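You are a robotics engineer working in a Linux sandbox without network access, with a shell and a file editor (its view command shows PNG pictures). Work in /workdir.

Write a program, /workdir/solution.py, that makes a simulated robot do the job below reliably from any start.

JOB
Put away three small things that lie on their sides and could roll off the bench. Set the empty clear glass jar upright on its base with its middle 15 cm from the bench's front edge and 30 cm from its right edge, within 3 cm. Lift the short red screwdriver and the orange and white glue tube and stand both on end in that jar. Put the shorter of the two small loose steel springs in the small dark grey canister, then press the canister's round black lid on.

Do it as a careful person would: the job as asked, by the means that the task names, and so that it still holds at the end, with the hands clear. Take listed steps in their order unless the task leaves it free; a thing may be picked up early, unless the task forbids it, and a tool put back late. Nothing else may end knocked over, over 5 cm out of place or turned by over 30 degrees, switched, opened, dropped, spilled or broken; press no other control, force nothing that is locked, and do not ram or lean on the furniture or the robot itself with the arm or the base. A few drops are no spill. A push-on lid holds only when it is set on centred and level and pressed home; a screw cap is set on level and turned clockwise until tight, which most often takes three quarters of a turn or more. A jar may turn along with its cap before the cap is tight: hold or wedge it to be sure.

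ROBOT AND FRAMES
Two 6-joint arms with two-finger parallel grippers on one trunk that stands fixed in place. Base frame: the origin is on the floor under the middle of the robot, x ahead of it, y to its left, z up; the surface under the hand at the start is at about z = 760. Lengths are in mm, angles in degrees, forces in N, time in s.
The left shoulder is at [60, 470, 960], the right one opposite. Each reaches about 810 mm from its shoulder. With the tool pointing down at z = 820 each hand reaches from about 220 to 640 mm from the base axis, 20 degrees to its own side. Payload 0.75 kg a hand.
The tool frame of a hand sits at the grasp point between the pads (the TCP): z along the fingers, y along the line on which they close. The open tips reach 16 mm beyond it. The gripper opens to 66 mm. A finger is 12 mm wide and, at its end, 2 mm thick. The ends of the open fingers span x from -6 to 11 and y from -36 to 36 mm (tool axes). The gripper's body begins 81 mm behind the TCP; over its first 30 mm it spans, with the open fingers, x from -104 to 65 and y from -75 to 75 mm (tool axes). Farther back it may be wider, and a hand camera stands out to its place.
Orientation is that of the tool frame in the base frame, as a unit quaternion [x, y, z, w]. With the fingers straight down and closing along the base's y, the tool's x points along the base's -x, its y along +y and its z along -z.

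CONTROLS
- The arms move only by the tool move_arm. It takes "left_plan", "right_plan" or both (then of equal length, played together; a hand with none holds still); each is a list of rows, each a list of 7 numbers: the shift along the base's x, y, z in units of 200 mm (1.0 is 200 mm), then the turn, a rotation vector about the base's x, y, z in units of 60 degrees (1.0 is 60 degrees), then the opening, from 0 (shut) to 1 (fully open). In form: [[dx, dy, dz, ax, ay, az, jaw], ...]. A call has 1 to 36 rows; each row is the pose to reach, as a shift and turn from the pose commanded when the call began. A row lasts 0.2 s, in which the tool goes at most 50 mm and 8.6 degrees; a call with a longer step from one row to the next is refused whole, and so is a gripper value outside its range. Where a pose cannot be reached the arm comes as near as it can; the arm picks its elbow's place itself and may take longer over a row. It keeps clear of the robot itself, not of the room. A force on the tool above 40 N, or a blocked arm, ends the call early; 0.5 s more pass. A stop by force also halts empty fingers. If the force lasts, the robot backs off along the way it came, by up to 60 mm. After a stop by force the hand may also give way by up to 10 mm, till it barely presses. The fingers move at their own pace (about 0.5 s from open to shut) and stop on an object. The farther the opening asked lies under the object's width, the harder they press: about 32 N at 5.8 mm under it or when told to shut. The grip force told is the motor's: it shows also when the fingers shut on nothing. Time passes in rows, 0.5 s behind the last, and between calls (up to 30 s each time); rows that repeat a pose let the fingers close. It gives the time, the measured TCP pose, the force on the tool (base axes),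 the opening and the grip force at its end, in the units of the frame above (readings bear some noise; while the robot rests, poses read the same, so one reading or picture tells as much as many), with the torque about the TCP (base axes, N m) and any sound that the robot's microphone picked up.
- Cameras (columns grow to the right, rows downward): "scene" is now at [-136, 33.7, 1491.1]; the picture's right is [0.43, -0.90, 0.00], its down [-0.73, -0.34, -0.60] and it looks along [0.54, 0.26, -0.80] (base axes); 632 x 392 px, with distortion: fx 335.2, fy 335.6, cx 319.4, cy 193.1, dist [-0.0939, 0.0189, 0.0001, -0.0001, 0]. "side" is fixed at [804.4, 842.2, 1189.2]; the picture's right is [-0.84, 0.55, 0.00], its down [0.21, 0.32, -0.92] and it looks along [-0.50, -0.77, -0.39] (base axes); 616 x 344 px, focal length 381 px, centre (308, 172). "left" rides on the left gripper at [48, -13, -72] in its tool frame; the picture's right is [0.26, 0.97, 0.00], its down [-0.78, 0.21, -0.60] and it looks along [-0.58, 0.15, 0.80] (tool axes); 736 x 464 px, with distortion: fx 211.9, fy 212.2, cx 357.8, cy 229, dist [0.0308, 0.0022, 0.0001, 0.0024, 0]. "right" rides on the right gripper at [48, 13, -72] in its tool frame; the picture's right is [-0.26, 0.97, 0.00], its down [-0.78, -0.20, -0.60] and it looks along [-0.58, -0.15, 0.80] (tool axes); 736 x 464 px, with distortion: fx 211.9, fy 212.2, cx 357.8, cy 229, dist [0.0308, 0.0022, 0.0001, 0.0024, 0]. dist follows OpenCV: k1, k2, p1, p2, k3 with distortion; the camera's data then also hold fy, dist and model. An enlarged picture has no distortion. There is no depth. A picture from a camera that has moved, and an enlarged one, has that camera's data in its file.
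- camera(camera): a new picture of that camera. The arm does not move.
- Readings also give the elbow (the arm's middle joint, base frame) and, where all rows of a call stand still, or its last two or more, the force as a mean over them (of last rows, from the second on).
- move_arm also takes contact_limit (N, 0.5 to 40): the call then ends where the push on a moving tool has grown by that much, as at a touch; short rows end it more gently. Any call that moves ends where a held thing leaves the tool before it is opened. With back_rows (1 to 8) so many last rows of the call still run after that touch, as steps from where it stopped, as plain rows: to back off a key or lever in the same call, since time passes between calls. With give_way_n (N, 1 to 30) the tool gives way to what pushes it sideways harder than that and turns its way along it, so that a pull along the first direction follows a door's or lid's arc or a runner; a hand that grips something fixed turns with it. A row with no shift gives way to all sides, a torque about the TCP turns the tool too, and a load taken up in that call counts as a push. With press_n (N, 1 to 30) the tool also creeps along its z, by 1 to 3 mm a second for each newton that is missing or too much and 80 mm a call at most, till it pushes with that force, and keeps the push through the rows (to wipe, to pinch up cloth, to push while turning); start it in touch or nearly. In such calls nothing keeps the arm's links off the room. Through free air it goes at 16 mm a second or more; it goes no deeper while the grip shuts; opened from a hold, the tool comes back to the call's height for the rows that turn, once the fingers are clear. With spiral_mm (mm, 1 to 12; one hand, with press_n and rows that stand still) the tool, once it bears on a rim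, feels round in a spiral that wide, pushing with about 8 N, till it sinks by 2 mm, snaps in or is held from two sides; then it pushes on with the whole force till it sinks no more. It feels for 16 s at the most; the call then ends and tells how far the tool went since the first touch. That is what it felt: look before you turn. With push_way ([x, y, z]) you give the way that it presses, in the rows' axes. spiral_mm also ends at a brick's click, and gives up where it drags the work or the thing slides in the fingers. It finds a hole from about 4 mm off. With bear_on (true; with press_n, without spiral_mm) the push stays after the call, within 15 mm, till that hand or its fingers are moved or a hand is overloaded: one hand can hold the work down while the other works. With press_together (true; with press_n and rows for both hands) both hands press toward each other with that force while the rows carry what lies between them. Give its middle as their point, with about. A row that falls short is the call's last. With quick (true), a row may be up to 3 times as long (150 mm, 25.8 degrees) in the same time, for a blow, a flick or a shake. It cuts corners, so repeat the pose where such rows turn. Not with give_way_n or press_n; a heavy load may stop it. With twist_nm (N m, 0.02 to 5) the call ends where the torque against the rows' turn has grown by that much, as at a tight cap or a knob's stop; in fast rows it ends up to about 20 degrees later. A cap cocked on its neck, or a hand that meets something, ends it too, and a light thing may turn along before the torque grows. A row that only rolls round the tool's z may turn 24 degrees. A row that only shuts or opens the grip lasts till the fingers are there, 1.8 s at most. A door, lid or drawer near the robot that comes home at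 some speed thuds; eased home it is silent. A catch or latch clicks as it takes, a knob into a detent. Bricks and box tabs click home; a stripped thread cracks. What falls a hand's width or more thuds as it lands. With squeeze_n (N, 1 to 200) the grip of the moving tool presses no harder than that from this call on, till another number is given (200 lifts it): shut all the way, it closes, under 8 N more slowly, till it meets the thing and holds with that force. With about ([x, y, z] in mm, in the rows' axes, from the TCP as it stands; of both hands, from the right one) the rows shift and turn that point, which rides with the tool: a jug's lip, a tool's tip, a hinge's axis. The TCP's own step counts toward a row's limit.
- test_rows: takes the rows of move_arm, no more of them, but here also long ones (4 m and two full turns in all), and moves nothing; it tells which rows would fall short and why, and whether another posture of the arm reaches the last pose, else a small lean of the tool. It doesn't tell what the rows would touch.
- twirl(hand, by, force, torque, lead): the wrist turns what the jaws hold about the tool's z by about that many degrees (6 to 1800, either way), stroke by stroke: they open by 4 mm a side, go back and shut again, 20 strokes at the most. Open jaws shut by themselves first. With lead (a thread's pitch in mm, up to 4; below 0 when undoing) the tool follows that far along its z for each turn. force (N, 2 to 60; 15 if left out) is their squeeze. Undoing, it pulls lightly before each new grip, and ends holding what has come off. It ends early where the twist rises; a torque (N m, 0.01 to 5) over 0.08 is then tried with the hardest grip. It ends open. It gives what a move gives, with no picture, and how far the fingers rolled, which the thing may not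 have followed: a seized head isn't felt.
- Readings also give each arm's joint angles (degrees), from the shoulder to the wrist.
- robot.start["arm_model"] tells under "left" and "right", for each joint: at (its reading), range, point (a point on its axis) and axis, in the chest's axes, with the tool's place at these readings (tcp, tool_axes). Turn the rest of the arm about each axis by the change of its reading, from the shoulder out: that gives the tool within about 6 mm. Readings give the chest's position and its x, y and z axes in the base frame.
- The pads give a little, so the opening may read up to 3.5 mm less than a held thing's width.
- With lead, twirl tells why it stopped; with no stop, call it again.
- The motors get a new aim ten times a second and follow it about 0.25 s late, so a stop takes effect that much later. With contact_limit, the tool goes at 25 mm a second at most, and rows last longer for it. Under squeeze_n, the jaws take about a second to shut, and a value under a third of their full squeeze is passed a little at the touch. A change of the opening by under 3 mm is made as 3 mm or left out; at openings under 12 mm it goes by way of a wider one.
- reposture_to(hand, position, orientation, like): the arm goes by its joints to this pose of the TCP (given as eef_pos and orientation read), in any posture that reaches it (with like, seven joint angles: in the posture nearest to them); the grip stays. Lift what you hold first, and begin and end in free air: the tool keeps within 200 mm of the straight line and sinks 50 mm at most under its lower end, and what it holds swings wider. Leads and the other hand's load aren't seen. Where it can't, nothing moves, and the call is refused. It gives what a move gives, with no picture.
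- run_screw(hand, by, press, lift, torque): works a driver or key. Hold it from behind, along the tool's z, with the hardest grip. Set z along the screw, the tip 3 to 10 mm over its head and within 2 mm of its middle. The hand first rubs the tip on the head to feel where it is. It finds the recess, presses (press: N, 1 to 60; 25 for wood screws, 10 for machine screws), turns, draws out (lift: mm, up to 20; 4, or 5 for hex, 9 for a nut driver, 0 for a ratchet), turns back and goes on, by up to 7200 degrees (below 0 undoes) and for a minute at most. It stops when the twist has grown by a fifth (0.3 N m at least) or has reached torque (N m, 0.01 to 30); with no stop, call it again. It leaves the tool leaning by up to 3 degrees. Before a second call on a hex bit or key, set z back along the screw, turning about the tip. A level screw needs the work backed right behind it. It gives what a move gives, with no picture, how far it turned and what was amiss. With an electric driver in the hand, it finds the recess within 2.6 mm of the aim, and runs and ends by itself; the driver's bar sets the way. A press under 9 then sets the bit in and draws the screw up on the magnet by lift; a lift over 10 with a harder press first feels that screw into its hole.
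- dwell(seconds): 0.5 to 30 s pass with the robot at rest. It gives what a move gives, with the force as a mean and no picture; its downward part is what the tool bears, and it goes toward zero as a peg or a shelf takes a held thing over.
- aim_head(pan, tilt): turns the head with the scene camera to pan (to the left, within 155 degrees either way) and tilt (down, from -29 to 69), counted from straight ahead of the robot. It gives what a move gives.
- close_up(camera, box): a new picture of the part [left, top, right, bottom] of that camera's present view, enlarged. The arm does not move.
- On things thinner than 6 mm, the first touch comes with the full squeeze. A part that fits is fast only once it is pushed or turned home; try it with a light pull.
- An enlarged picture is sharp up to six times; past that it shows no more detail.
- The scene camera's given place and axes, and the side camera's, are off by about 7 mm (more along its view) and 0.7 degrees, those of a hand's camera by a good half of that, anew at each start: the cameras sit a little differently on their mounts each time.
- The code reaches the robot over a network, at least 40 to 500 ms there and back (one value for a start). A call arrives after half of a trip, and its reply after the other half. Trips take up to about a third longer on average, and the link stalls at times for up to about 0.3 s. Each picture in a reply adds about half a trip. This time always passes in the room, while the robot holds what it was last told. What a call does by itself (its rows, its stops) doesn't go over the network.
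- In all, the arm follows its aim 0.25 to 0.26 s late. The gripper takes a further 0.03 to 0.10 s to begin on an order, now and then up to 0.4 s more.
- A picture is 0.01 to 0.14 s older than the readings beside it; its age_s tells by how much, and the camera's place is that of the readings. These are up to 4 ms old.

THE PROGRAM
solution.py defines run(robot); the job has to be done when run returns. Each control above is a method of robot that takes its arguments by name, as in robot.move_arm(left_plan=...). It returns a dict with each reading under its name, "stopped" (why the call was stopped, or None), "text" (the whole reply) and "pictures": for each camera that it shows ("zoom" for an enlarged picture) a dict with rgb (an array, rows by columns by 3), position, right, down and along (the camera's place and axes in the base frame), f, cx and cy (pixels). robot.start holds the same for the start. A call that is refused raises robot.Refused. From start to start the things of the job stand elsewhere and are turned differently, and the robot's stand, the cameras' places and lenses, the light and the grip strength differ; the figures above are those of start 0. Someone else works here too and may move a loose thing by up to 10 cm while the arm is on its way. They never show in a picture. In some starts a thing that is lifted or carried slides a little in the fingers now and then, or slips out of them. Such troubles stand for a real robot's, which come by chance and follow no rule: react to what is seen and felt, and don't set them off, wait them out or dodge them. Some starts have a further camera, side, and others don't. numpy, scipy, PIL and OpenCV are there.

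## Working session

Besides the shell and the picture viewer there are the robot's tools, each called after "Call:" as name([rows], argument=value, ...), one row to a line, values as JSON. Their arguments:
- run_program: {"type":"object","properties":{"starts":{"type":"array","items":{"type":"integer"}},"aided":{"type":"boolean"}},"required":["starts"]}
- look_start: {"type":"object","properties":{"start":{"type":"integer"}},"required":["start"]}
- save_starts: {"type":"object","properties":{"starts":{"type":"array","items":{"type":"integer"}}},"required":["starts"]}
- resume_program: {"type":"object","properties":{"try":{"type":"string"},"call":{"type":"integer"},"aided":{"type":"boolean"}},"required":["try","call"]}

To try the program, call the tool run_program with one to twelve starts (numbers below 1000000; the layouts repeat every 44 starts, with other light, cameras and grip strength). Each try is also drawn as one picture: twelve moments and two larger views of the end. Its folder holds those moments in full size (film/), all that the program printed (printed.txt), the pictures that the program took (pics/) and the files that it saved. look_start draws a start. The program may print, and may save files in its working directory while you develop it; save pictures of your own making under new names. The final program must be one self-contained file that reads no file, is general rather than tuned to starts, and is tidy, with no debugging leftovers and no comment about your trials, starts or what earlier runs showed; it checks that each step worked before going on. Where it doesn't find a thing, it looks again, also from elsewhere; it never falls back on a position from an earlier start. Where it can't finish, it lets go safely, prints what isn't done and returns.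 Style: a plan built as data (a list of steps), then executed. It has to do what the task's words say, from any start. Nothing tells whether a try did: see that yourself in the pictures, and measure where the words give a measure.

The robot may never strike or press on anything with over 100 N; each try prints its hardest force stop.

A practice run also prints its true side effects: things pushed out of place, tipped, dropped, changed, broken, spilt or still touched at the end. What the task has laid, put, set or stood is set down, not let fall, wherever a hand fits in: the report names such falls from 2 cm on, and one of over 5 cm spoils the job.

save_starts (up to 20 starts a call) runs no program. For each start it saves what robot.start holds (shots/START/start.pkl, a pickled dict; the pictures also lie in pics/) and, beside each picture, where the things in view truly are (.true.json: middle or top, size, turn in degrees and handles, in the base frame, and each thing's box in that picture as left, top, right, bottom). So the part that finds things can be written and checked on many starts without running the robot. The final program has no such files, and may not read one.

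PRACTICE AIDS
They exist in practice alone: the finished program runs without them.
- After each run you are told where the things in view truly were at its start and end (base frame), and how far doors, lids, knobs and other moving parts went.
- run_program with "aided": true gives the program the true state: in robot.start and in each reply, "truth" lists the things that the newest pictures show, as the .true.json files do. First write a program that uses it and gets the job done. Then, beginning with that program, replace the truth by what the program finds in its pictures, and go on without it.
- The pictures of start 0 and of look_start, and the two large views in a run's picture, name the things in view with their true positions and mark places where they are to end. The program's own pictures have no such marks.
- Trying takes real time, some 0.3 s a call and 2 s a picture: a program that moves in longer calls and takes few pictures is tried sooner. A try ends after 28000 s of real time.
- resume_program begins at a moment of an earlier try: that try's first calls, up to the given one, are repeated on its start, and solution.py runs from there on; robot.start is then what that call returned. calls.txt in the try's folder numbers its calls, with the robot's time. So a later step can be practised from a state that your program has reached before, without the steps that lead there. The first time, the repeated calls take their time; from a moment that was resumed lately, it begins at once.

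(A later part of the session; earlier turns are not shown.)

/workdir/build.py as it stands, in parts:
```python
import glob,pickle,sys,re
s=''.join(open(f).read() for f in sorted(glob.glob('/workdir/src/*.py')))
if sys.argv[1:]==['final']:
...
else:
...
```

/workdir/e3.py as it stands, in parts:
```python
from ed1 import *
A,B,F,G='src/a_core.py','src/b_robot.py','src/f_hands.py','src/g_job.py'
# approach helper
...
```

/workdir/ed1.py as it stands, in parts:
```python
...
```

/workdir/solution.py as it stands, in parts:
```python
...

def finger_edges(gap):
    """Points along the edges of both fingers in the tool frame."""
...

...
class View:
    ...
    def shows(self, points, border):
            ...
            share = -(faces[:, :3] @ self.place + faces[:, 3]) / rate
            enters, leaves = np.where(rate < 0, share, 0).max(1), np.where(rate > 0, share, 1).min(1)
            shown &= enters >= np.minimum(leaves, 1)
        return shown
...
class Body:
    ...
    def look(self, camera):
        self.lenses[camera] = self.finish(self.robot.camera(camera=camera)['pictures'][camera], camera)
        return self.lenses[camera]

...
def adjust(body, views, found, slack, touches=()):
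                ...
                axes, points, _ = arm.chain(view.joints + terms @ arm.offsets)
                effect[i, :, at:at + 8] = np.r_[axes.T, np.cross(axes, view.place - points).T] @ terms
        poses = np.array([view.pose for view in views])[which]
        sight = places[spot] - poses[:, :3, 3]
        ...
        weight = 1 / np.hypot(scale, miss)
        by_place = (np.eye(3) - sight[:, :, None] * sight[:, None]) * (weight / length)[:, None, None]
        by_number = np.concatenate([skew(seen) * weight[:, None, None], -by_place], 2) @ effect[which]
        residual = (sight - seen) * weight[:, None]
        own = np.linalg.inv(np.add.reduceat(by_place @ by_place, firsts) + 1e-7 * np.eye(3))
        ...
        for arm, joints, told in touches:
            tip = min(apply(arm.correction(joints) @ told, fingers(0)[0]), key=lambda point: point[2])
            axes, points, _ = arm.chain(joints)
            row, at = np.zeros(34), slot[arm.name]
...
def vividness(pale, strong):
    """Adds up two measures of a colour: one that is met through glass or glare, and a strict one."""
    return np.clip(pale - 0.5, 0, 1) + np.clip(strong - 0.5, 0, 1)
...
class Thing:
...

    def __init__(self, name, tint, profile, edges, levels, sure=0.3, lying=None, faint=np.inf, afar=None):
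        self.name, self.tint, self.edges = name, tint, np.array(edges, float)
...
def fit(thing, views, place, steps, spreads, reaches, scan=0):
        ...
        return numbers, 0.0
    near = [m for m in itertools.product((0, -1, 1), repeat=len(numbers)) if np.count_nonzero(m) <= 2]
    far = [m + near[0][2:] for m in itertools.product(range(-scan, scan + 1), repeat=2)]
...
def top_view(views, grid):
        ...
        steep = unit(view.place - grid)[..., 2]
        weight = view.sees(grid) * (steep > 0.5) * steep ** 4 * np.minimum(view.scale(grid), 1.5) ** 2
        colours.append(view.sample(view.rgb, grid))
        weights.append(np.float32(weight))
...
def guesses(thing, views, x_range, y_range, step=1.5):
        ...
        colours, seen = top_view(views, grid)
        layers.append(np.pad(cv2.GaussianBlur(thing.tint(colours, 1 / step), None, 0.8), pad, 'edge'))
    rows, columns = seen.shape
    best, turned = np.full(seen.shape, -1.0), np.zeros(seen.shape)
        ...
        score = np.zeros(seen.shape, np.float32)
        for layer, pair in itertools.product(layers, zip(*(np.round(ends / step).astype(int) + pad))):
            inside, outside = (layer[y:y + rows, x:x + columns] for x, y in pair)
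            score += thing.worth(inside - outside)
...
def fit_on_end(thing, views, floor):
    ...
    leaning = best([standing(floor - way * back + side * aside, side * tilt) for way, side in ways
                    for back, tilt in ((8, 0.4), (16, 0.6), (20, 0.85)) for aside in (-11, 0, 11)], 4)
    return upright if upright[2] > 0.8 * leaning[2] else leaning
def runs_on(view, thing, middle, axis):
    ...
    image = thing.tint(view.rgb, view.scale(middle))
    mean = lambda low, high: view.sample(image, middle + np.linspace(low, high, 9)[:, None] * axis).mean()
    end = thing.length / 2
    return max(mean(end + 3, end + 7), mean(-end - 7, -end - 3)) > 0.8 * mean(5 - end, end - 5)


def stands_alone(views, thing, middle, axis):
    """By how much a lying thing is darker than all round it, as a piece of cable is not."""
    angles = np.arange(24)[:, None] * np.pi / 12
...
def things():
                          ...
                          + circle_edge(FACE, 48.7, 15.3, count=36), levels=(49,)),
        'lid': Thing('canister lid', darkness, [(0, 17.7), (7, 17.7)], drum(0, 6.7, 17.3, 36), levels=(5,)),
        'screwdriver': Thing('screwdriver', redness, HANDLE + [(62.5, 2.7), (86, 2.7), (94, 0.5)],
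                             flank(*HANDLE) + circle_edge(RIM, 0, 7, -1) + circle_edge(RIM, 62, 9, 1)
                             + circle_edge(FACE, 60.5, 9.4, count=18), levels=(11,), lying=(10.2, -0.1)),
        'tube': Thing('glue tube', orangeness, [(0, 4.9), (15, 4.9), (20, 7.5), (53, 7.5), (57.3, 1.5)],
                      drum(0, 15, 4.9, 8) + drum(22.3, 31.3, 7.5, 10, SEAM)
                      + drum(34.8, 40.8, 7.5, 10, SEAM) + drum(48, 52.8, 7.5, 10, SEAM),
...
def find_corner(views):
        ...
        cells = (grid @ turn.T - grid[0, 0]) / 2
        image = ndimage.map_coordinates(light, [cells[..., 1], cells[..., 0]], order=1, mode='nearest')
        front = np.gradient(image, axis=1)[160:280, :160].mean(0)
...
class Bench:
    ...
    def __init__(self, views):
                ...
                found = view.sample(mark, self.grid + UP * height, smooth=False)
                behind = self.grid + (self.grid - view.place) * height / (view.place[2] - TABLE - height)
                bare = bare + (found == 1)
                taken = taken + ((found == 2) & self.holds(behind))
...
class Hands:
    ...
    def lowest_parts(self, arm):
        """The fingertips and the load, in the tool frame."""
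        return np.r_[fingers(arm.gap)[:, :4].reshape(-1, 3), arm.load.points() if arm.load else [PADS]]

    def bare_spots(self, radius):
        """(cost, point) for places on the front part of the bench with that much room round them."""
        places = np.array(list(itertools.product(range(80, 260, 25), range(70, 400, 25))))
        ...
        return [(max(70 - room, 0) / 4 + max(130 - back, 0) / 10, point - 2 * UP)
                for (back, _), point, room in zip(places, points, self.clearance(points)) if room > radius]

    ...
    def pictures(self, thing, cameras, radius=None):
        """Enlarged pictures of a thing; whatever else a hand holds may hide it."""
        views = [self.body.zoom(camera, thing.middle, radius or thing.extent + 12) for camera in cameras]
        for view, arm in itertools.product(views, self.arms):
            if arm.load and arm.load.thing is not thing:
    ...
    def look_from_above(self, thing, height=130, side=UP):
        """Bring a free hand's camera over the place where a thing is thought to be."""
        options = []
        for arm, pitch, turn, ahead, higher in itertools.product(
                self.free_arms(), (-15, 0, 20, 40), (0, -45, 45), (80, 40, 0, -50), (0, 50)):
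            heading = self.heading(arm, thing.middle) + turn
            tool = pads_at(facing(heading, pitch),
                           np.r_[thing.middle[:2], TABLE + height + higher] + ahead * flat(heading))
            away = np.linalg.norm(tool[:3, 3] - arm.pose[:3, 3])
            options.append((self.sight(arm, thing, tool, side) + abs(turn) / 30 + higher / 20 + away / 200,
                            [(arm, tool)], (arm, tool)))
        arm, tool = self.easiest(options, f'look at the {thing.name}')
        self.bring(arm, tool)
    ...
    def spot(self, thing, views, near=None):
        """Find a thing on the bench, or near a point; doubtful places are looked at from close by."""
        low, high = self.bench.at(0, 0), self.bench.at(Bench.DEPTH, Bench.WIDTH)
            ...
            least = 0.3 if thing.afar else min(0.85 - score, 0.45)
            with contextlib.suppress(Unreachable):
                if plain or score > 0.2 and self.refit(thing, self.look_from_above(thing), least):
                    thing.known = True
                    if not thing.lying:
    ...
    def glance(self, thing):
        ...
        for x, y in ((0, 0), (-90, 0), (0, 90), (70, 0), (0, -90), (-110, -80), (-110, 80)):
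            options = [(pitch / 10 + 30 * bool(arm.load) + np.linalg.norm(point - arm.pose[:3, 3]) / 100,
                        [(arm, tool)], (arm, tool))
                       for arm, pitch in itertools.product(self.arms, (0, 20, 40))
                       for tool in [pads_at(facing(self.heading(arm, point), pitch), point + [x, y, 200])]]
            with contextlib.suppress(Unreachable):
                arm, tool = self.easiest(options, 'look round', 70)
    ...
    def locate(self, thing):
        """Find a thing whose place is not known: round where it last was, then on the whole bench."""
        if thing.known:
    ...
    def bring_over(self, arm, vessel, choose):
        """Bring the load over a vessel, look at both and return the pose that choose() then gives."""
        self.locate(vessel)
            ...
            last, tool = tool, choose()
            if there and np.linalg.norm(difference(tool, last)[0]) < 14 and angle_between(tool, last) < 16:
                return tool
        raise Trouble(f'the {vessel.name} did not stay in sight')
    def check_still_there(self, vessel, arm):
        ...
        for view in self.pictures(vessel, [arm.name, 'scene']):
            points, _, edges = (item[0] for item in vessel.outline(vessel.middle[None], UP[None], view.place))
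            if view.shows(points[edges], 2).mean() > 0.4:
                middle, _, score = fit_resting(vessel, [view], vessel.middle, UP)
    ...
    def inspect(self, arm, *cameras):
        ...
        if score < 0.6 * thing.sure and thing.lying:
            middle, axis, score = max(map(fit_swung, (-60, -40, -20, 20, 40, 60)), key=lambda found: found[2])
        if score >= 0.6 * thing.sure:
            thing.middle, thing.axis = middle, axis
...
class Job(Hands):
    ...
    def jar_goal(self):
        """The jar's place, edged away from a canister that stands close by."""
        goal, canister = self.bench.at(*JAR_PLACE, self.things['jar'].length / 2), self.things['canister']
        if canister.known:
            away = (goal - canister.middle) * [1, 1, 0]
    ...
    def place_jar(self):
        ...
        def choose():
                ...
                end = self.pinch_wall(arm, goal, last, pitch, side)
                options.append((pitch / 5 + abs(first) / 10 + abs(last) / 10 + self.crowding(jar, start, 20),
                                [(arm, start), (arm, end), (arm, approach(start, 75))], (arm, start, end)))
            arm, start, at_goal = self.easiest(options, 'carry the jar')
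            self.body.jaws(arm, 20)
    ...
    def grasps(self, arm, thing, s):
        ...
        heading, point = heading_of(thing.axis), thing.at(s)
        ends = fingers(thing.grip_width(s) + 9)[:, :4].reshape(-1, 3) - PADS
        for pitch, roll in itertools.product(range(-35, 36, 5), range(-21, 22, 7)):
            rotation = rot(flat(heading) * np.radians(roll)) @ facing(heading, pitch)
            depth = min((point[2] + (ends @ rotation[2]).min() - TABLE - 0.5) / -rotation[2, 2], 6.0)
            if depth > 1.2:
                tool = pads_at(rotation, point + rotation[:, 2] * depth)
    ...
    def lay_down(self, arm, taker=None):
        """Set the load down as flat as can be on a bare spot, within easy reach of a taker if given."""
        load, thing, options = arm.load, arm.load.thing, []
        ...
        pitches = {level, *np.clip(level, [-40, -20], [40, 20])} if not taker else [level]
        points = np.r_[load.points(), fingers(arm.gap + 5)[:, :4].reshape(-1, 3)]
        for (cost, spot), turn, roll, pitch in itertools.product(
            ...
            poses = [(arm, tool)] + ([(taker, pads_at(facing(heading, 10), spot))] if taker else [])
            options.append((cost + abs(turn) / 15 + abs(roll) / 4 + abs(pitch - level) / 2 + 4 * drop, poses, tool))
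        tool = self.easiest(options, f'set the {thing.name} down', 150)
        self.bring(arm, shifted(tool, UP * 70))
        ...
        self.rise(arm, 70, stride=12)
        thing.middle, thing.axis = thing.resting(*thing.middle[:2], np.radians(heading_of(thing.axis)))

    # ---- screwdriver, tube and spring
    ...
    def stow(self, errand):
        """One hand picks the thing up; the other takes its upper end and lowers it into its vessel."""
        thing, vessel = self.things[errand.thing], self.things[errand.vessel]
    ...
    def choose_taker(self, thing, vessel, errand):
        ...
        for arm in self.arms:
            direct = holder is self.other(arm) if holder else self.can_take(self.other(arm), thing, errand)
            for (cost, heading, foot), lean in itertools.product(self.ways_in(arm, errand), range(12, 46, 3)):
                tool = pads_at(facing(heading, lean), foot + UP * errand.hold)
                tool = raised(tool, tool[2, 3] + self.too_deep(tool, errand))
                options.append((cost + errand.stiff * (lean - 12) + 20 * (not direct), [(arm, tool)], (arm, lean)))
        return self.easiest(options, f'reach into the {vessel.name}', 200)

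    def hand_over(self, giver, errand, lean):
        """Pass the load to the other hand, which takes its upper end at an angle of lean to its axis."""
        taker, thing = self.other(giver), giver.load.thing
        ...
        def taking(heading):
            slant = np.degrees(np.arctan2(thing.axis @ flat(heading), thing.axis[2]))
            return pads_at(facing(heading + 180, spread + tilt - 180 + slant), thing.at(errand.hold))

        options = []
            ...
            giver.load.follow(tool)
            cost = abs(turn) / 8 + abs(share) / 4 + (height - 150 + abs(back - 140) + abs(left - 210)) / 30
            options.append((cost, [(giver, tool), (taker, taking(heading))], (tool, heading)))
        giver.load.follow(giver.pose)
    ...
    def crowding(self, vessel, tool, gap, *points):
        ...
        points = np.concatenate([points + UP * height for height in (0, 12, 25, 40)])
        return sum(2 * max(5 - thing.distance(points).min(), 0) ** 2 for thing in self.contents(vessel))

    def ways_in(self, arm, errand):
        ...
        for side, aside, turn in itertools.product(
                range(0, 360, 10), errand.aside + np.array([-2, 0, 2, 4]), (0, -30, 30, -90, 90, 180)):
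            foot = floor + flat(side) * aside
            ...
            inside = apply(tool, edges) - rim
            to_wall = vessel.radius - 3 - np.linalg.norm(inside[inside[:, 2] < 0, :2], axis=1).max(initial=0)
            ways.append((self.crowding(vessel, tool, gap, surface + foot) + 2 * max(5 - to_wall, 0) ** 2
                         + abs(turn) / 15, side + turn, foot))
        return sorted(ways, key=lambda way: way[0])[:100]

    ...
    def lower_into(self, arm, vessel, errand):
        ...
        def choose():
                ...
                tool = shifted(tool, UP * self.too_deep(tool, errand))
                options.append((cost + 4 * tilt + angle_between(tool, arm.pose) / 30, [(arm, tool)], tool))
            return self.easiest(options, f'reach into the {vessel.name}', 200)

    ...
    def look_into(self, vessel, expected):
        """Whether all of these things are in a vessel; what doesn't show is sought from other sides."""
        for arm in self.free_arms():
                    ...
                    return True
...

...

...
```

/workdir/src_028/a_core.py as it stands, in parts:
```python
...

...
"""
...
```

```bash
cd /workdir && export OMP_NUM_THREADS=1 && python3 build.py final && cp solution.py v/before.py && cat > wrap.py <<'EOF'
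import glob
def sub(a,b):
    hits=[f for f in glob.glob('src/*.py') if a in open(f).read()]
    assert len(hits)==1 and open(hits[0]).read().count(a)==1,(a,hits)
    s=open(hits[0]).read(); open(hits[0],'w').write(s.replace(a,b))
def brk(before,after,indent):
    sub(before+' '+after,before+'\n'+' '*indent+after)
sub("            enters, leaves = np.where(rate < 0, share, 0).max(1), np.where(rate > 0, share, 1).min(1)\n",
    "            enters = np.where(rate < 0, share, 0).max(1)\n            leaves = np.where(rate > 0, share, 1).min(1)\n")
sub("        self.lenses[camera] = self.finish(self.robot.camera(camera=camera)['pictures'][camera], camera)\n",
    "        picture = self.robot.camera(camera=camera)['pictures'][camera]\n        self.lenses[camera] = self.finish(picture, camera)\n")
sub("                effect[i, :, at:at + 8] = np.r_[axes.T, np.cross(axes, view.place - points).T] @ terms\n",
    "                jacobian = np.r_[axes.T, np.cross(axes, view.place - points).T]\n                effect[i, :, at:at + 8] = jacobian @ terms\n")
sub("""        by_place = (np.eye(3) - sight[:, :, None] * sight[:, None]) * (weight / length)[:, None, None]
        by_number = np.concatenate([skew(seen) * weight[:, None, None], -by_place], 2) @ effect[which]
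""","""        across = np.eye(3) - sight[:, :, None] * sight[:, None]
        by_place = across * (weight / length)[:, None, None]
        by_pose = np.concatenate([skew(seen) * weight[:, None, None], -by_place], 2)
        by_number = by_pose @ effect[which]
""")
sub("            tip = min(apply(arm.correction(joints) @ told, fingers(0)[0]), key=lambda point: point[2])\n",
    "            corners = apply(arm.correction(joints) @ told, fingers(0)[0])\n            tip = corners[corners[:, 2].argmin()]\n")
sub("Adds up two measures of a colour: one that is met through glass or glare, and a strict one.","The sum of a measure of a colour that is met through glass or glare, and a strict one.")
brk("def __init__(self, name, tint, profile, edges, levels, sure=0.3,","lying=None, faint=np.inf, afar=None):",17)
brk("near = [m for m in itertools.product((0, -1, 1), repeat=len(numbers))","if np.count_nonzero(m) <= 2]",12)
sub("        weight = view.sees(grid) * (steep > 0.5) * steep ** 4 * np.minimum(view.scale(grid), 1.5) ** 2\n",
    "        sharp = np.minimum(view.scale(grid), 1.5)\n        weight = view.sees(grid) * (steep > 0.5) * steep ** 4 * sharp ** 2\n")
sub("        layers.append(np.pad(cv2.GaussianBlur(thing.tint(colours, 1 / step), None, 0.8), pad, 'edge'))\n",
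    "        image = cv2.GaussianBlur(thing.tint(colours, 1 / step), None, 0.8)\n        layers.append(np.pad(image, pad, 'edge'))\n")
sub("        for layer, pair in itertools.product(layers, zip(*(np.round(ends / step).astype(int) + pad))):\n",
    "        pairs = zip(*(np.round(ends / step).astype(int) + pad))\n        for layer, pair in itertools.product(layers, pairs):\n")
brk("for back, tilt in ((8, 0.4), (16, 0.6), (20, 0.85))","for aside in (-11, 0, 11)], 4)",20)
sub("""    mean = lambda low, high: view.sample(image, middle + np.linspace(low, high, 9)[:, None] * axis).mean()
    end = thing.length / 2
""","""    end = thing.length / 2

    def mean(low, high):
        return view.sample(image, middle + np.linspace(low, high, 9)[:, None] * axis).mean()

""")
brk("[(0, 17.7), (7, 17.7)],","drum(0, 6.7, 17.3, 36), levels=(5,)),",21)
sub("""                             flank(*HANDLE) + circle_edge(RIM, 0, 7, -1) + circle_edge(RIM, 62, 9, 1)
                             + circle_edge(FACE, 60.5, 9.4, count=18), levels=(11,), lying=(10.2, -0.1)),
""","""                             flank(*HANDLE) + circle_edge(RIM, 0, 7, -1)
                             + circle_edge(RIM, 62, 9, 1) + circle_edge(FACE, 60.5, 9.4, count=18),
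                             levels=(11,), lying=(10.2, -0.1)),
""")
brk("Thing('glue tube', orangeness,","[(0, 4.9), (15, 4.9)",22)
brk("[cells[..., 1], cells[..., 0]],","order=1, mode='nearest')",40)
sub("                behind = self.grid + (self.grid - view.place) * height / (view.place[2] - TABLE - height)\n",
    "                over = view.place[2] - TABLE - height\n                behind = self.grid + (self.grid - view.place) * height / over\n")
sub("        return np.r_[fingers(arm.gap)[:, :4].reshape(-1, 3), arm.load.points() if arm.load else [PADS]]\n",
    "        return np.r_[finger_ends(arm.gap), arm.load.points() if arm.load else [PADS]]\n")
sub("def finger_edges(gap):","def finger_ends(gap):\n    \"\"\"Corners of the ends of both fingers in the tool frame.\"\"\"\n    return fingers(gap)[:, :4].reshape(-1, 3)\n\n\ndef finger_edges(gap):")
sub("fingers(thing.grip_width(s) + 9)[:, :4].reshape(-1, 3)","finger_ends(thing.grip_width(s) + 9)")
sub("fingers(arm.gap + 5)[:, :4].reshape(-1, 3)","finger_ends(arm.gap + 5)")
sub("(cost, point) for places on the front part of the bench with that much room round them.","(cost, point) for places at the front of the bench with that much room round them.")
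brk("in zip(places, points, self.clearance(points))","if room > radius]",16)
sub("        views = [self.body.zoom(camera, thing.middle, radius or thing.extent + 12) for camera in cameras]\n",
    "        radius = radius or thing.extent + 12\n        views = [self.body.zoom(camera, thing.middle, radius) for camera in cameras]\n")
sub("""            options.append((self.sight(arm, thing, tool, side) + abs(turn) / 30 + higher / 20 + away / 200,
                            [(arm, tool)], (arm, tool)))
""","""            cost = self.sight(arm, thing, tool, side) + abs(turn) / 30 + higher / 20 + away / 200
            options.append((cost, [(arm, tool)], (arm, tool)))
""")
sub("Find a thing on the bench, or near a point; doubtful places are looked at from close by.","Find a thing on the bench, or near a point; doubtful places get a closer look.")
sub("""            options = [(pitch / 10 + 30 * bool(arm.load) + np.linalg.norm(point - arm.pose[:3, 3]) / 100,
                        [(arm, tool)], (arm, tool))
                       for arm, pitch in itertools.product(self.arms, (0, 20, 40))
                       for tool in [pads_at(facing(self.heading(arm, point), pitch), point + [x, y, 200])]]
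""","""            options = []
            for arm, pitch in itertools.product(self.arms, (0, 20, 40)):
                tool = pads_at(facing(self.heading(arm, point), pitch), point + [x, y, 200])
                away = np.linalg.norm(point - arm.pose[:3, 3])
                cost = pitch / 10 + 30 * bool(arm.load) + away / 100
                options.append((cost, [(arm, tool)], (arm, tool)))
""")
sub("Find a thing whose place is not known: round where it last was, then on the whole bench.","Find a thing whose place is not known: round where it last was, then everywhere.")
sub("Bring the load over a vessel, look at both and return the pose that choose() then gives.","Bring the load over a vessel, look at both and return the pose that choose() gives.")
sub("            if there and np.linalg.norm(difference(tool, last)[0]) < 14 and angle_between(tool, last) < 16:\n",
    "            shift = np.linalg.norm(difference(tool, last)[0])\n            if there and shift < 14 and angle_between(tool, last) < 16:\n")
sub("            points, _, edges = (item[0] for item in vessel.outline(vessel.middle[None], UP[None], view.place))\n",
    "            outline = vessel.outline(vessel.middle[None], UP[None], view.place)\n            points, _, edges = (item[0] for item in outline)\n")
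sub("            middle, axis, score = max(map(fit_swung, (-60, -40, -20, 20, 40, 60)), key=lambda found: found[2])\n",
    "            fits = map(fit_swung, (-60, -40, -20, 20, 40, 60))\n            middle, axis, score = max(fits, key=lambda found: found[2])\n")
sub("        goal, canister = self.bench.at(*JAR_PLACE, self.things['jar'].length / 2), self.things['canister']\n",
    "        jar, canister = self.things['jar'], self.things['canister']\n        goal = self.bench.at(*JAR_PLACE, jar.length / 2)\n")
sub("""                options.append((pitch / 5 + abs(first) / 10 + abs(last) / 10 + self.crowding(jar, start, 20),
                                [(arm, start), (arm, end), (arm, approach(start, 75))], (arm, start, end)))
""","""                cost = pitch / 5 + abs(first) / 10 + abs(last) / 10 + self.crowding(jar, start, 20)
                poses = [(arm, start), (arm, end), (arm, approach(start, 75))]
                options.append((cost, poses, (arm, start, end)))
""")
sub("            depth = min((point[2] + (ends @ rotation[2]).min() - TABLE - 0.5) / -rotation[2, 2], 6.0)\n",
    "            spare = point[2] + (ends @ rotation[2]).min() - TABLE - 0.5\n            depth = min(spare / -rotation[2, 2], 6.0)\n")
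sub("Set the load down as flat as can be on a bare spot, within easy reach of a taker if given.","Set the load down as flat as can be on a bare spot, in reach of a taker if given.")
sub("            options.append((cost + abs(turn) / 15 + abs(roll) / 4 + abs(pitch - level) / 2 + 4 * drop, poses, tool))\n",
    "            cost += abs(turn) / 15 + abs(roll) / 4 + abs(pitch - level) / 2 + 4 * drop\n            options.append((cost, poses, tool))\n")
sub("        thing.middle, thing.axis = thing.resting(*thing.middle[:2], np.radians(heading_of(thing.axis)))\n",
    "        heading = np.radians(heading_of(thing.axis))\n        thing.middle, thing.axis = thing.resting(*thing.middle[:2], heading)\n")
sub("One hand picks the thing up; the other takes its upper end and lowers it into its vessel.","One hand picks the thing up; the other takes its upper end and puts it in its vessel.")
sub("""        with contextlib.suppress(Unreachable):
            return bool(self.easiest(self.grasps(arm, thing, errand.picks[0]), f'take the {thing.name}', 40))
""","""        options = self.grasps(arm, thing, errand.picks[0])
        with contextlib.suppress(Unreachable):
            return bool(self.easiest(options, f'take the {thing.name}', 40))
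""")
sub("""            direct = holder is self.other(arm) if holder else self.can_take(self.other(arm), thing, errand)
            for (cost, heading, foot), lean in itertools.product(self.ways_in(arm, errand), range(12, 46, 3)):
""","""            giver, ways = self.other(arm), self.ways_in(arm, errand)
            direct = holder is giver if holder else self.can_take(giver, thing, errand)
            for (cost, heading, foot), lean in itertools.product(ways, range(12, 46, 3)):
""")
sub("                options.append((cost + errand.stiff * (lean - 12) + 20 * (not direct), [(arm, tool)], (arm, lean)))\n",
    "                cost += errand.stiff * (lean - 12) + 20 * (not direct)\n                options.append((cost, [(arm, tool)], (arm, lean)))\n")
sub("Pass the load to the other hand, which takes its upper end at an angle of lean to its axis.","Pass the load to the other hand, which takes its upper end at an angle of lean.")
sub("            return pads_at(facing(heading + 180, spread + tilt - 180 + slant), thing.at(errand.hold))\n",
    "            rotation = facing(heading + 180, spread + tilt - 180 + slant)\n            return pads_at(rotation, thing.at(errand.hold))\n")
sub("            cost = abs(turn) / 8 + abs(share) / 4 + (height - 150 + abs(back - 140) + abs(left - 210)) / 30\n",
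    "            away = height - 150 + abs(back - 140) + abs(left - 210)\n            cost = abs(turn) / 8 + abs(share) / 4 + away / 30\n")
brk("thing.distance(points).min(), 0) ** 2","for thing in self.contents(vessel))",19)
brk("range(0, 360, 10), errand.aside + np.array([-2, 0, 2, 4]),","(0, -30, 30, -90, 90, 180)):",16)
sub("""            to_wall = vessel.radius - 3 - np.linalg.norm(inside[inside[:, 2] < 0, :2], axis=1).max(initial=0)
            ways.append((self.crowding(vessel, tool, gap, surface + foot) + 2 * max(5 - to_wall, 0) ** 2
                         + abs(turn) / 15, side + turn, foot))
""","""            widest = np.linalg.norm(inside[inside[:, 2] < 0, :2], axis=1).max(initial=0)
            to_wall = vessel.radius - 3 - widest
            cost = self.crowding(vessel, tool, gap, surface + foot) + 2 * max(5 - to_wall, 0) ** 2
            ways.append((cost + abs(turn) / 15, side + turn, foot))
""")
sub("""            options = []
            for (cost, heading, foot), tilt in itertools.product(self.ways_in(arm, errand), (0, 5, 10)):
""","""            options, ways = [], self.ways_in(arm, errand)
            for (cost, heading, foot), tilt in itertools.product(ways, (0, 5, 10)):
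""")
sub("                options.append((cost + 4 * tilt + angle_between(tool, arm.pose) / 30, [(arm, tool)], tool))\n",
    "                cost += 4 * tilt + angle_between(tool, arm.pose) / 30\n                options.append((cost, [(arm, tool)], tool))\n")
sub("Whether all of these things are in a vessel; what doesn't show is sought from other sides.","Whether all these things are in a vessel; what doesn't show is sought from elsewhere.")
sub("                side = unit(UP + 0.3 * unit((vessel.middle - self.body.eye(arm.name).place) * [1, 1, 0]))\n",
    "                beyond = (vessel.middle - self.body.eye(arm.name).place) * [1, 1, 0]\n                side = unit(UP + 0.3 * unit(beyond))\n")
sub("""            return self.easiest([(angle_between(tool, arm.pose) / 15, [(arm, tool)], tool) for tool in tools],
                                'reach the canister', 200)
""","""            options = [(angle_between(tool, arm.pose) / 15, [(arm, tool)], tool) for tool in tools]
            return self.easiest(options, 'reach the canister', 200)
""")
sub("Take the lid by its sides with a hand that also reaches the canister; returns that hand.","Take the lid by its sides with a hand that also reaches the canister; returns it.")
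sub("            corner = FINGER[0, 1] * (UP * np.sin(lean) + flat(heading) * np.cos(lean) * min(pitch / 25, 1))\n",
    "            ahead = flat(heading) * np.cos(lean) * min(pitch / 25, 1)\n            corner = FINGER[0, 1] * (UP * np.sin(lean) + ahead)\n")
sub("                start, end = holding(arm, lid.at(0), first, pitch), holding(arm, canister.at(LID_SEAT), last, pitch)\n",
    "                start = holding(arm, lid.at(0), first, pitch)\n                end = holding(arm, canister.at(LID_SEAT), last, pitch)\n")
sub("""                options.append((pitch / 3 + abs(first) / 10 + abs(last) / 10 + max(8 - near, 0) ** 2 / 2,
                                [(arm, start), (arm, end)], (arm, start)))
""","""                cost = pitch / 3 + abs(first) / 10 + abs(last) / 10 + max(8 - near, 0) ** 2 / 2
                options.append((cost, [(arm, start), (arm, end)], (arm, start)))
""")
sub("                if not arm.load and np.linalg.norm(arm.pose[:3, 3] - self.other(arm).pose[:3, 3]) < 120:\n",
    "                apart = np.linalg.norm(arm.pose[:3, 3] - self.other(arm).pose[:3, 3])\n                if not arm.load and apart < 120:\n")
EOF
python3 dry.py 0 0 29 > v/dry_before.txt; python3 wrap.py && python3 build.py final && awk 'length>100{print FNR": "$0}' solution.py; python3 lint.py | head -7; python3 build.py; python3 dry.py 0 0 29 > v/dry_after.txt; diff v/dry_before.txt v/dry_after.txt
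```

```text
unused arg darkness scale
unused arg haze scale
unused arg redness scale
unused arg orangeness scale
unused var choose at_goal
attrs only stored ['angle']
facing ['pitch', 'spin']; adjust ['touches']; darkness ['scale']; circle_edge ['outward', 'count']; drum ['kind']; fit ['scan']; guesses ['step']; __init__ ['joints']; sample ['smooth']; hide ['margin']; posture ['margin']; eye ['tool']; __init__ ['sure', 'lying', 'faint', 'afar']; at ['height']; upright ['tilt']; clearance ['but']; easiest ['limit']; settle ['within']; rise ['stride']; pictures ['radius']; refit ['least']; sight ['side']; look_from_above ['height', 'side']; spot ['near']; grip ['centred']; lay_down ['taker']; 51c51
< 29 20 s: touch the bench cost 0.0 [('left', 'h-52 p0 r0', 35, 22)]
---
> 29 21 s: touch the bench cost 0.0 [('left', 'h-52 p0 r0', 35, 22)]
```

```bash
cd /workdir && python3 - <<'EOF'
from ed1 import sub
sub('src/a_core.py','''The arms' readings are off by joint offsets, so the program first calibrates both arms and
the cameras against each other from pictures of the bench. All later poses are true poses in
the base frame (mm, radians unless a name says degrees), held as 4 x 4 matrices.
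''','''The job is the list PLAN at the end of this file; each step comes with a test of whether it is
done. The arms' readings are off by joint offsets, so the first step calibrates both arms and
the cameras against each other from pictures of the bench. All later poses are true poses in
the base frame, held as 4 x 4 matrices. Lengths are in mm; joint angles and rotation vectors
are in radians, and a hand's heading, pitch and spin in degrees.
''')
EOF
python3 build.py final && cp solution.py final_1.py && tail -45 solution.py && grep -n -B3 -A2 "^# -----" solution.py | head -70
```

```text
                with contextlib.suppress(Trouble):
                    if arm.load:
                        self.lay_down(arm)
                    self.park(arm)
                    break
                self.failures += 2
                self.back_off()


SCREWDRIVER = Errand('screwdriver', 'jar', picks=(42, 44, 39), hold=67, force=200,
                     aside=11.5, nudge=6, depth=25, opening=14, stiff=0.4)
TUBE = Errand('tube', 'jar', picks=(17.5, 20, 16), hold=47, force=20,
              aside=11, nudge=0, depth=25, opening=7.5, stiff=1.5)
SPRING = Errand('spring', 'canister', picks=(6, 7, 5), hold=20.5, force=15,
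                aside=0, nudge=0, depth=5.5, opening=5.5, stiff=0.8)

Step = collections.namedtuple('Step', 'what action done details')
PLAN = [Step('look over the bench', Job.look_over_bench, Job.bench_known, ()),
        Step('set the jar at its place', Job.place_jar, Job.jar_placed, ()),
        Step('stand the screwdriver in the jar', Job.stow, Job.stowed, (SCREWDRIVER,)),
        Step('stand the glue tube in the jar', Job.stow, Job.stowed, (TUBE,)),
        Step('put the short spring in the canister', Job.stow, Job.stowed, (SPRING,)),
        Step('press the lid on the canister', Job.close_canister, Job.lid_on, ()),
        Step('look over the result', Job.review, Job.was_reviewed, ())]
TRIES = 6


def run(robot):
    """Work on the first step that is not done, until all are or one has had all its tries."""
    job, tries = Job(robot), collections.Counter()
    while True:
        undone = [step for step in PLAN if not step.done(job, *step.details)]
        if not undone or tries[undone[0].what] == TRIES:
            break
        step = undone[0]
        job.reviewed, job.failures = False, tries[step.what]
        tries[step.what] += 1
        try:
            step.action(job, *step.details)
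        except Exception as trouble:  # whatever went wrong, the hands have to get clear
            print(f'Could not {step.what} at this try: {trouble}.')
            job.back_off()
    job.finish()
    for step in undone:
        print(f'Not done: {step.what}.')
30-    """A step did not work out."""
31-
32-
33:# ---------------------------------------------------------------- geometry
34-
35-def unit(v):
--
127-        block((-104, -30), (-25, 25), (-135, -81)), block((-30, 30), (-32, 32), (-225, -111))]
128-
129-
130:# ---------------------------------------------------------------- cameras
131-
132-class View:
--
231-    return np.stack([x, y, np.full_like(x, z)], -1).astype(float)
232-
233-
234:# ---------------------------------------------------------------- arms
235-
236-class Arm:
--
494-        return arm.gap
495-
496-
497:# ---------------------------------------------------------------- calibration
498-
499-TOUCH_NOISE = 0.4
--
689-    return found
690-
691-
692:# ---------------------------------------------------------------- finding things
693-
694-# A tint turns a picture (and its pixels per mm) into an image in which a thing is bright.
--
1056-                        levels=(4,), sure=0.2, lying=(4.3, 0), afar=steel)}
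1057-
1058-
1059:# ---------------------------------------------------------------- the bench
1060-
1061-def find_corner(views):
--
1135-        return ndimage.map_coordinates(self.field, cells.T[[1, 0, 2]], order=1, mode='nearest')
1136-
1137-
1138:# ---------------------------------------------------------------- moving among things
1139-
1140-FLOOR = 4  # of the jar and of the canister, over the bench
--
1566-            arm.load = Load(thing, tool)
1567-
1568-
1569:# ---------------------------------------------------------------- the job
1570-
1571-JAR_PLACE = (150, 300)  # from the bench's front edge and right edge
```

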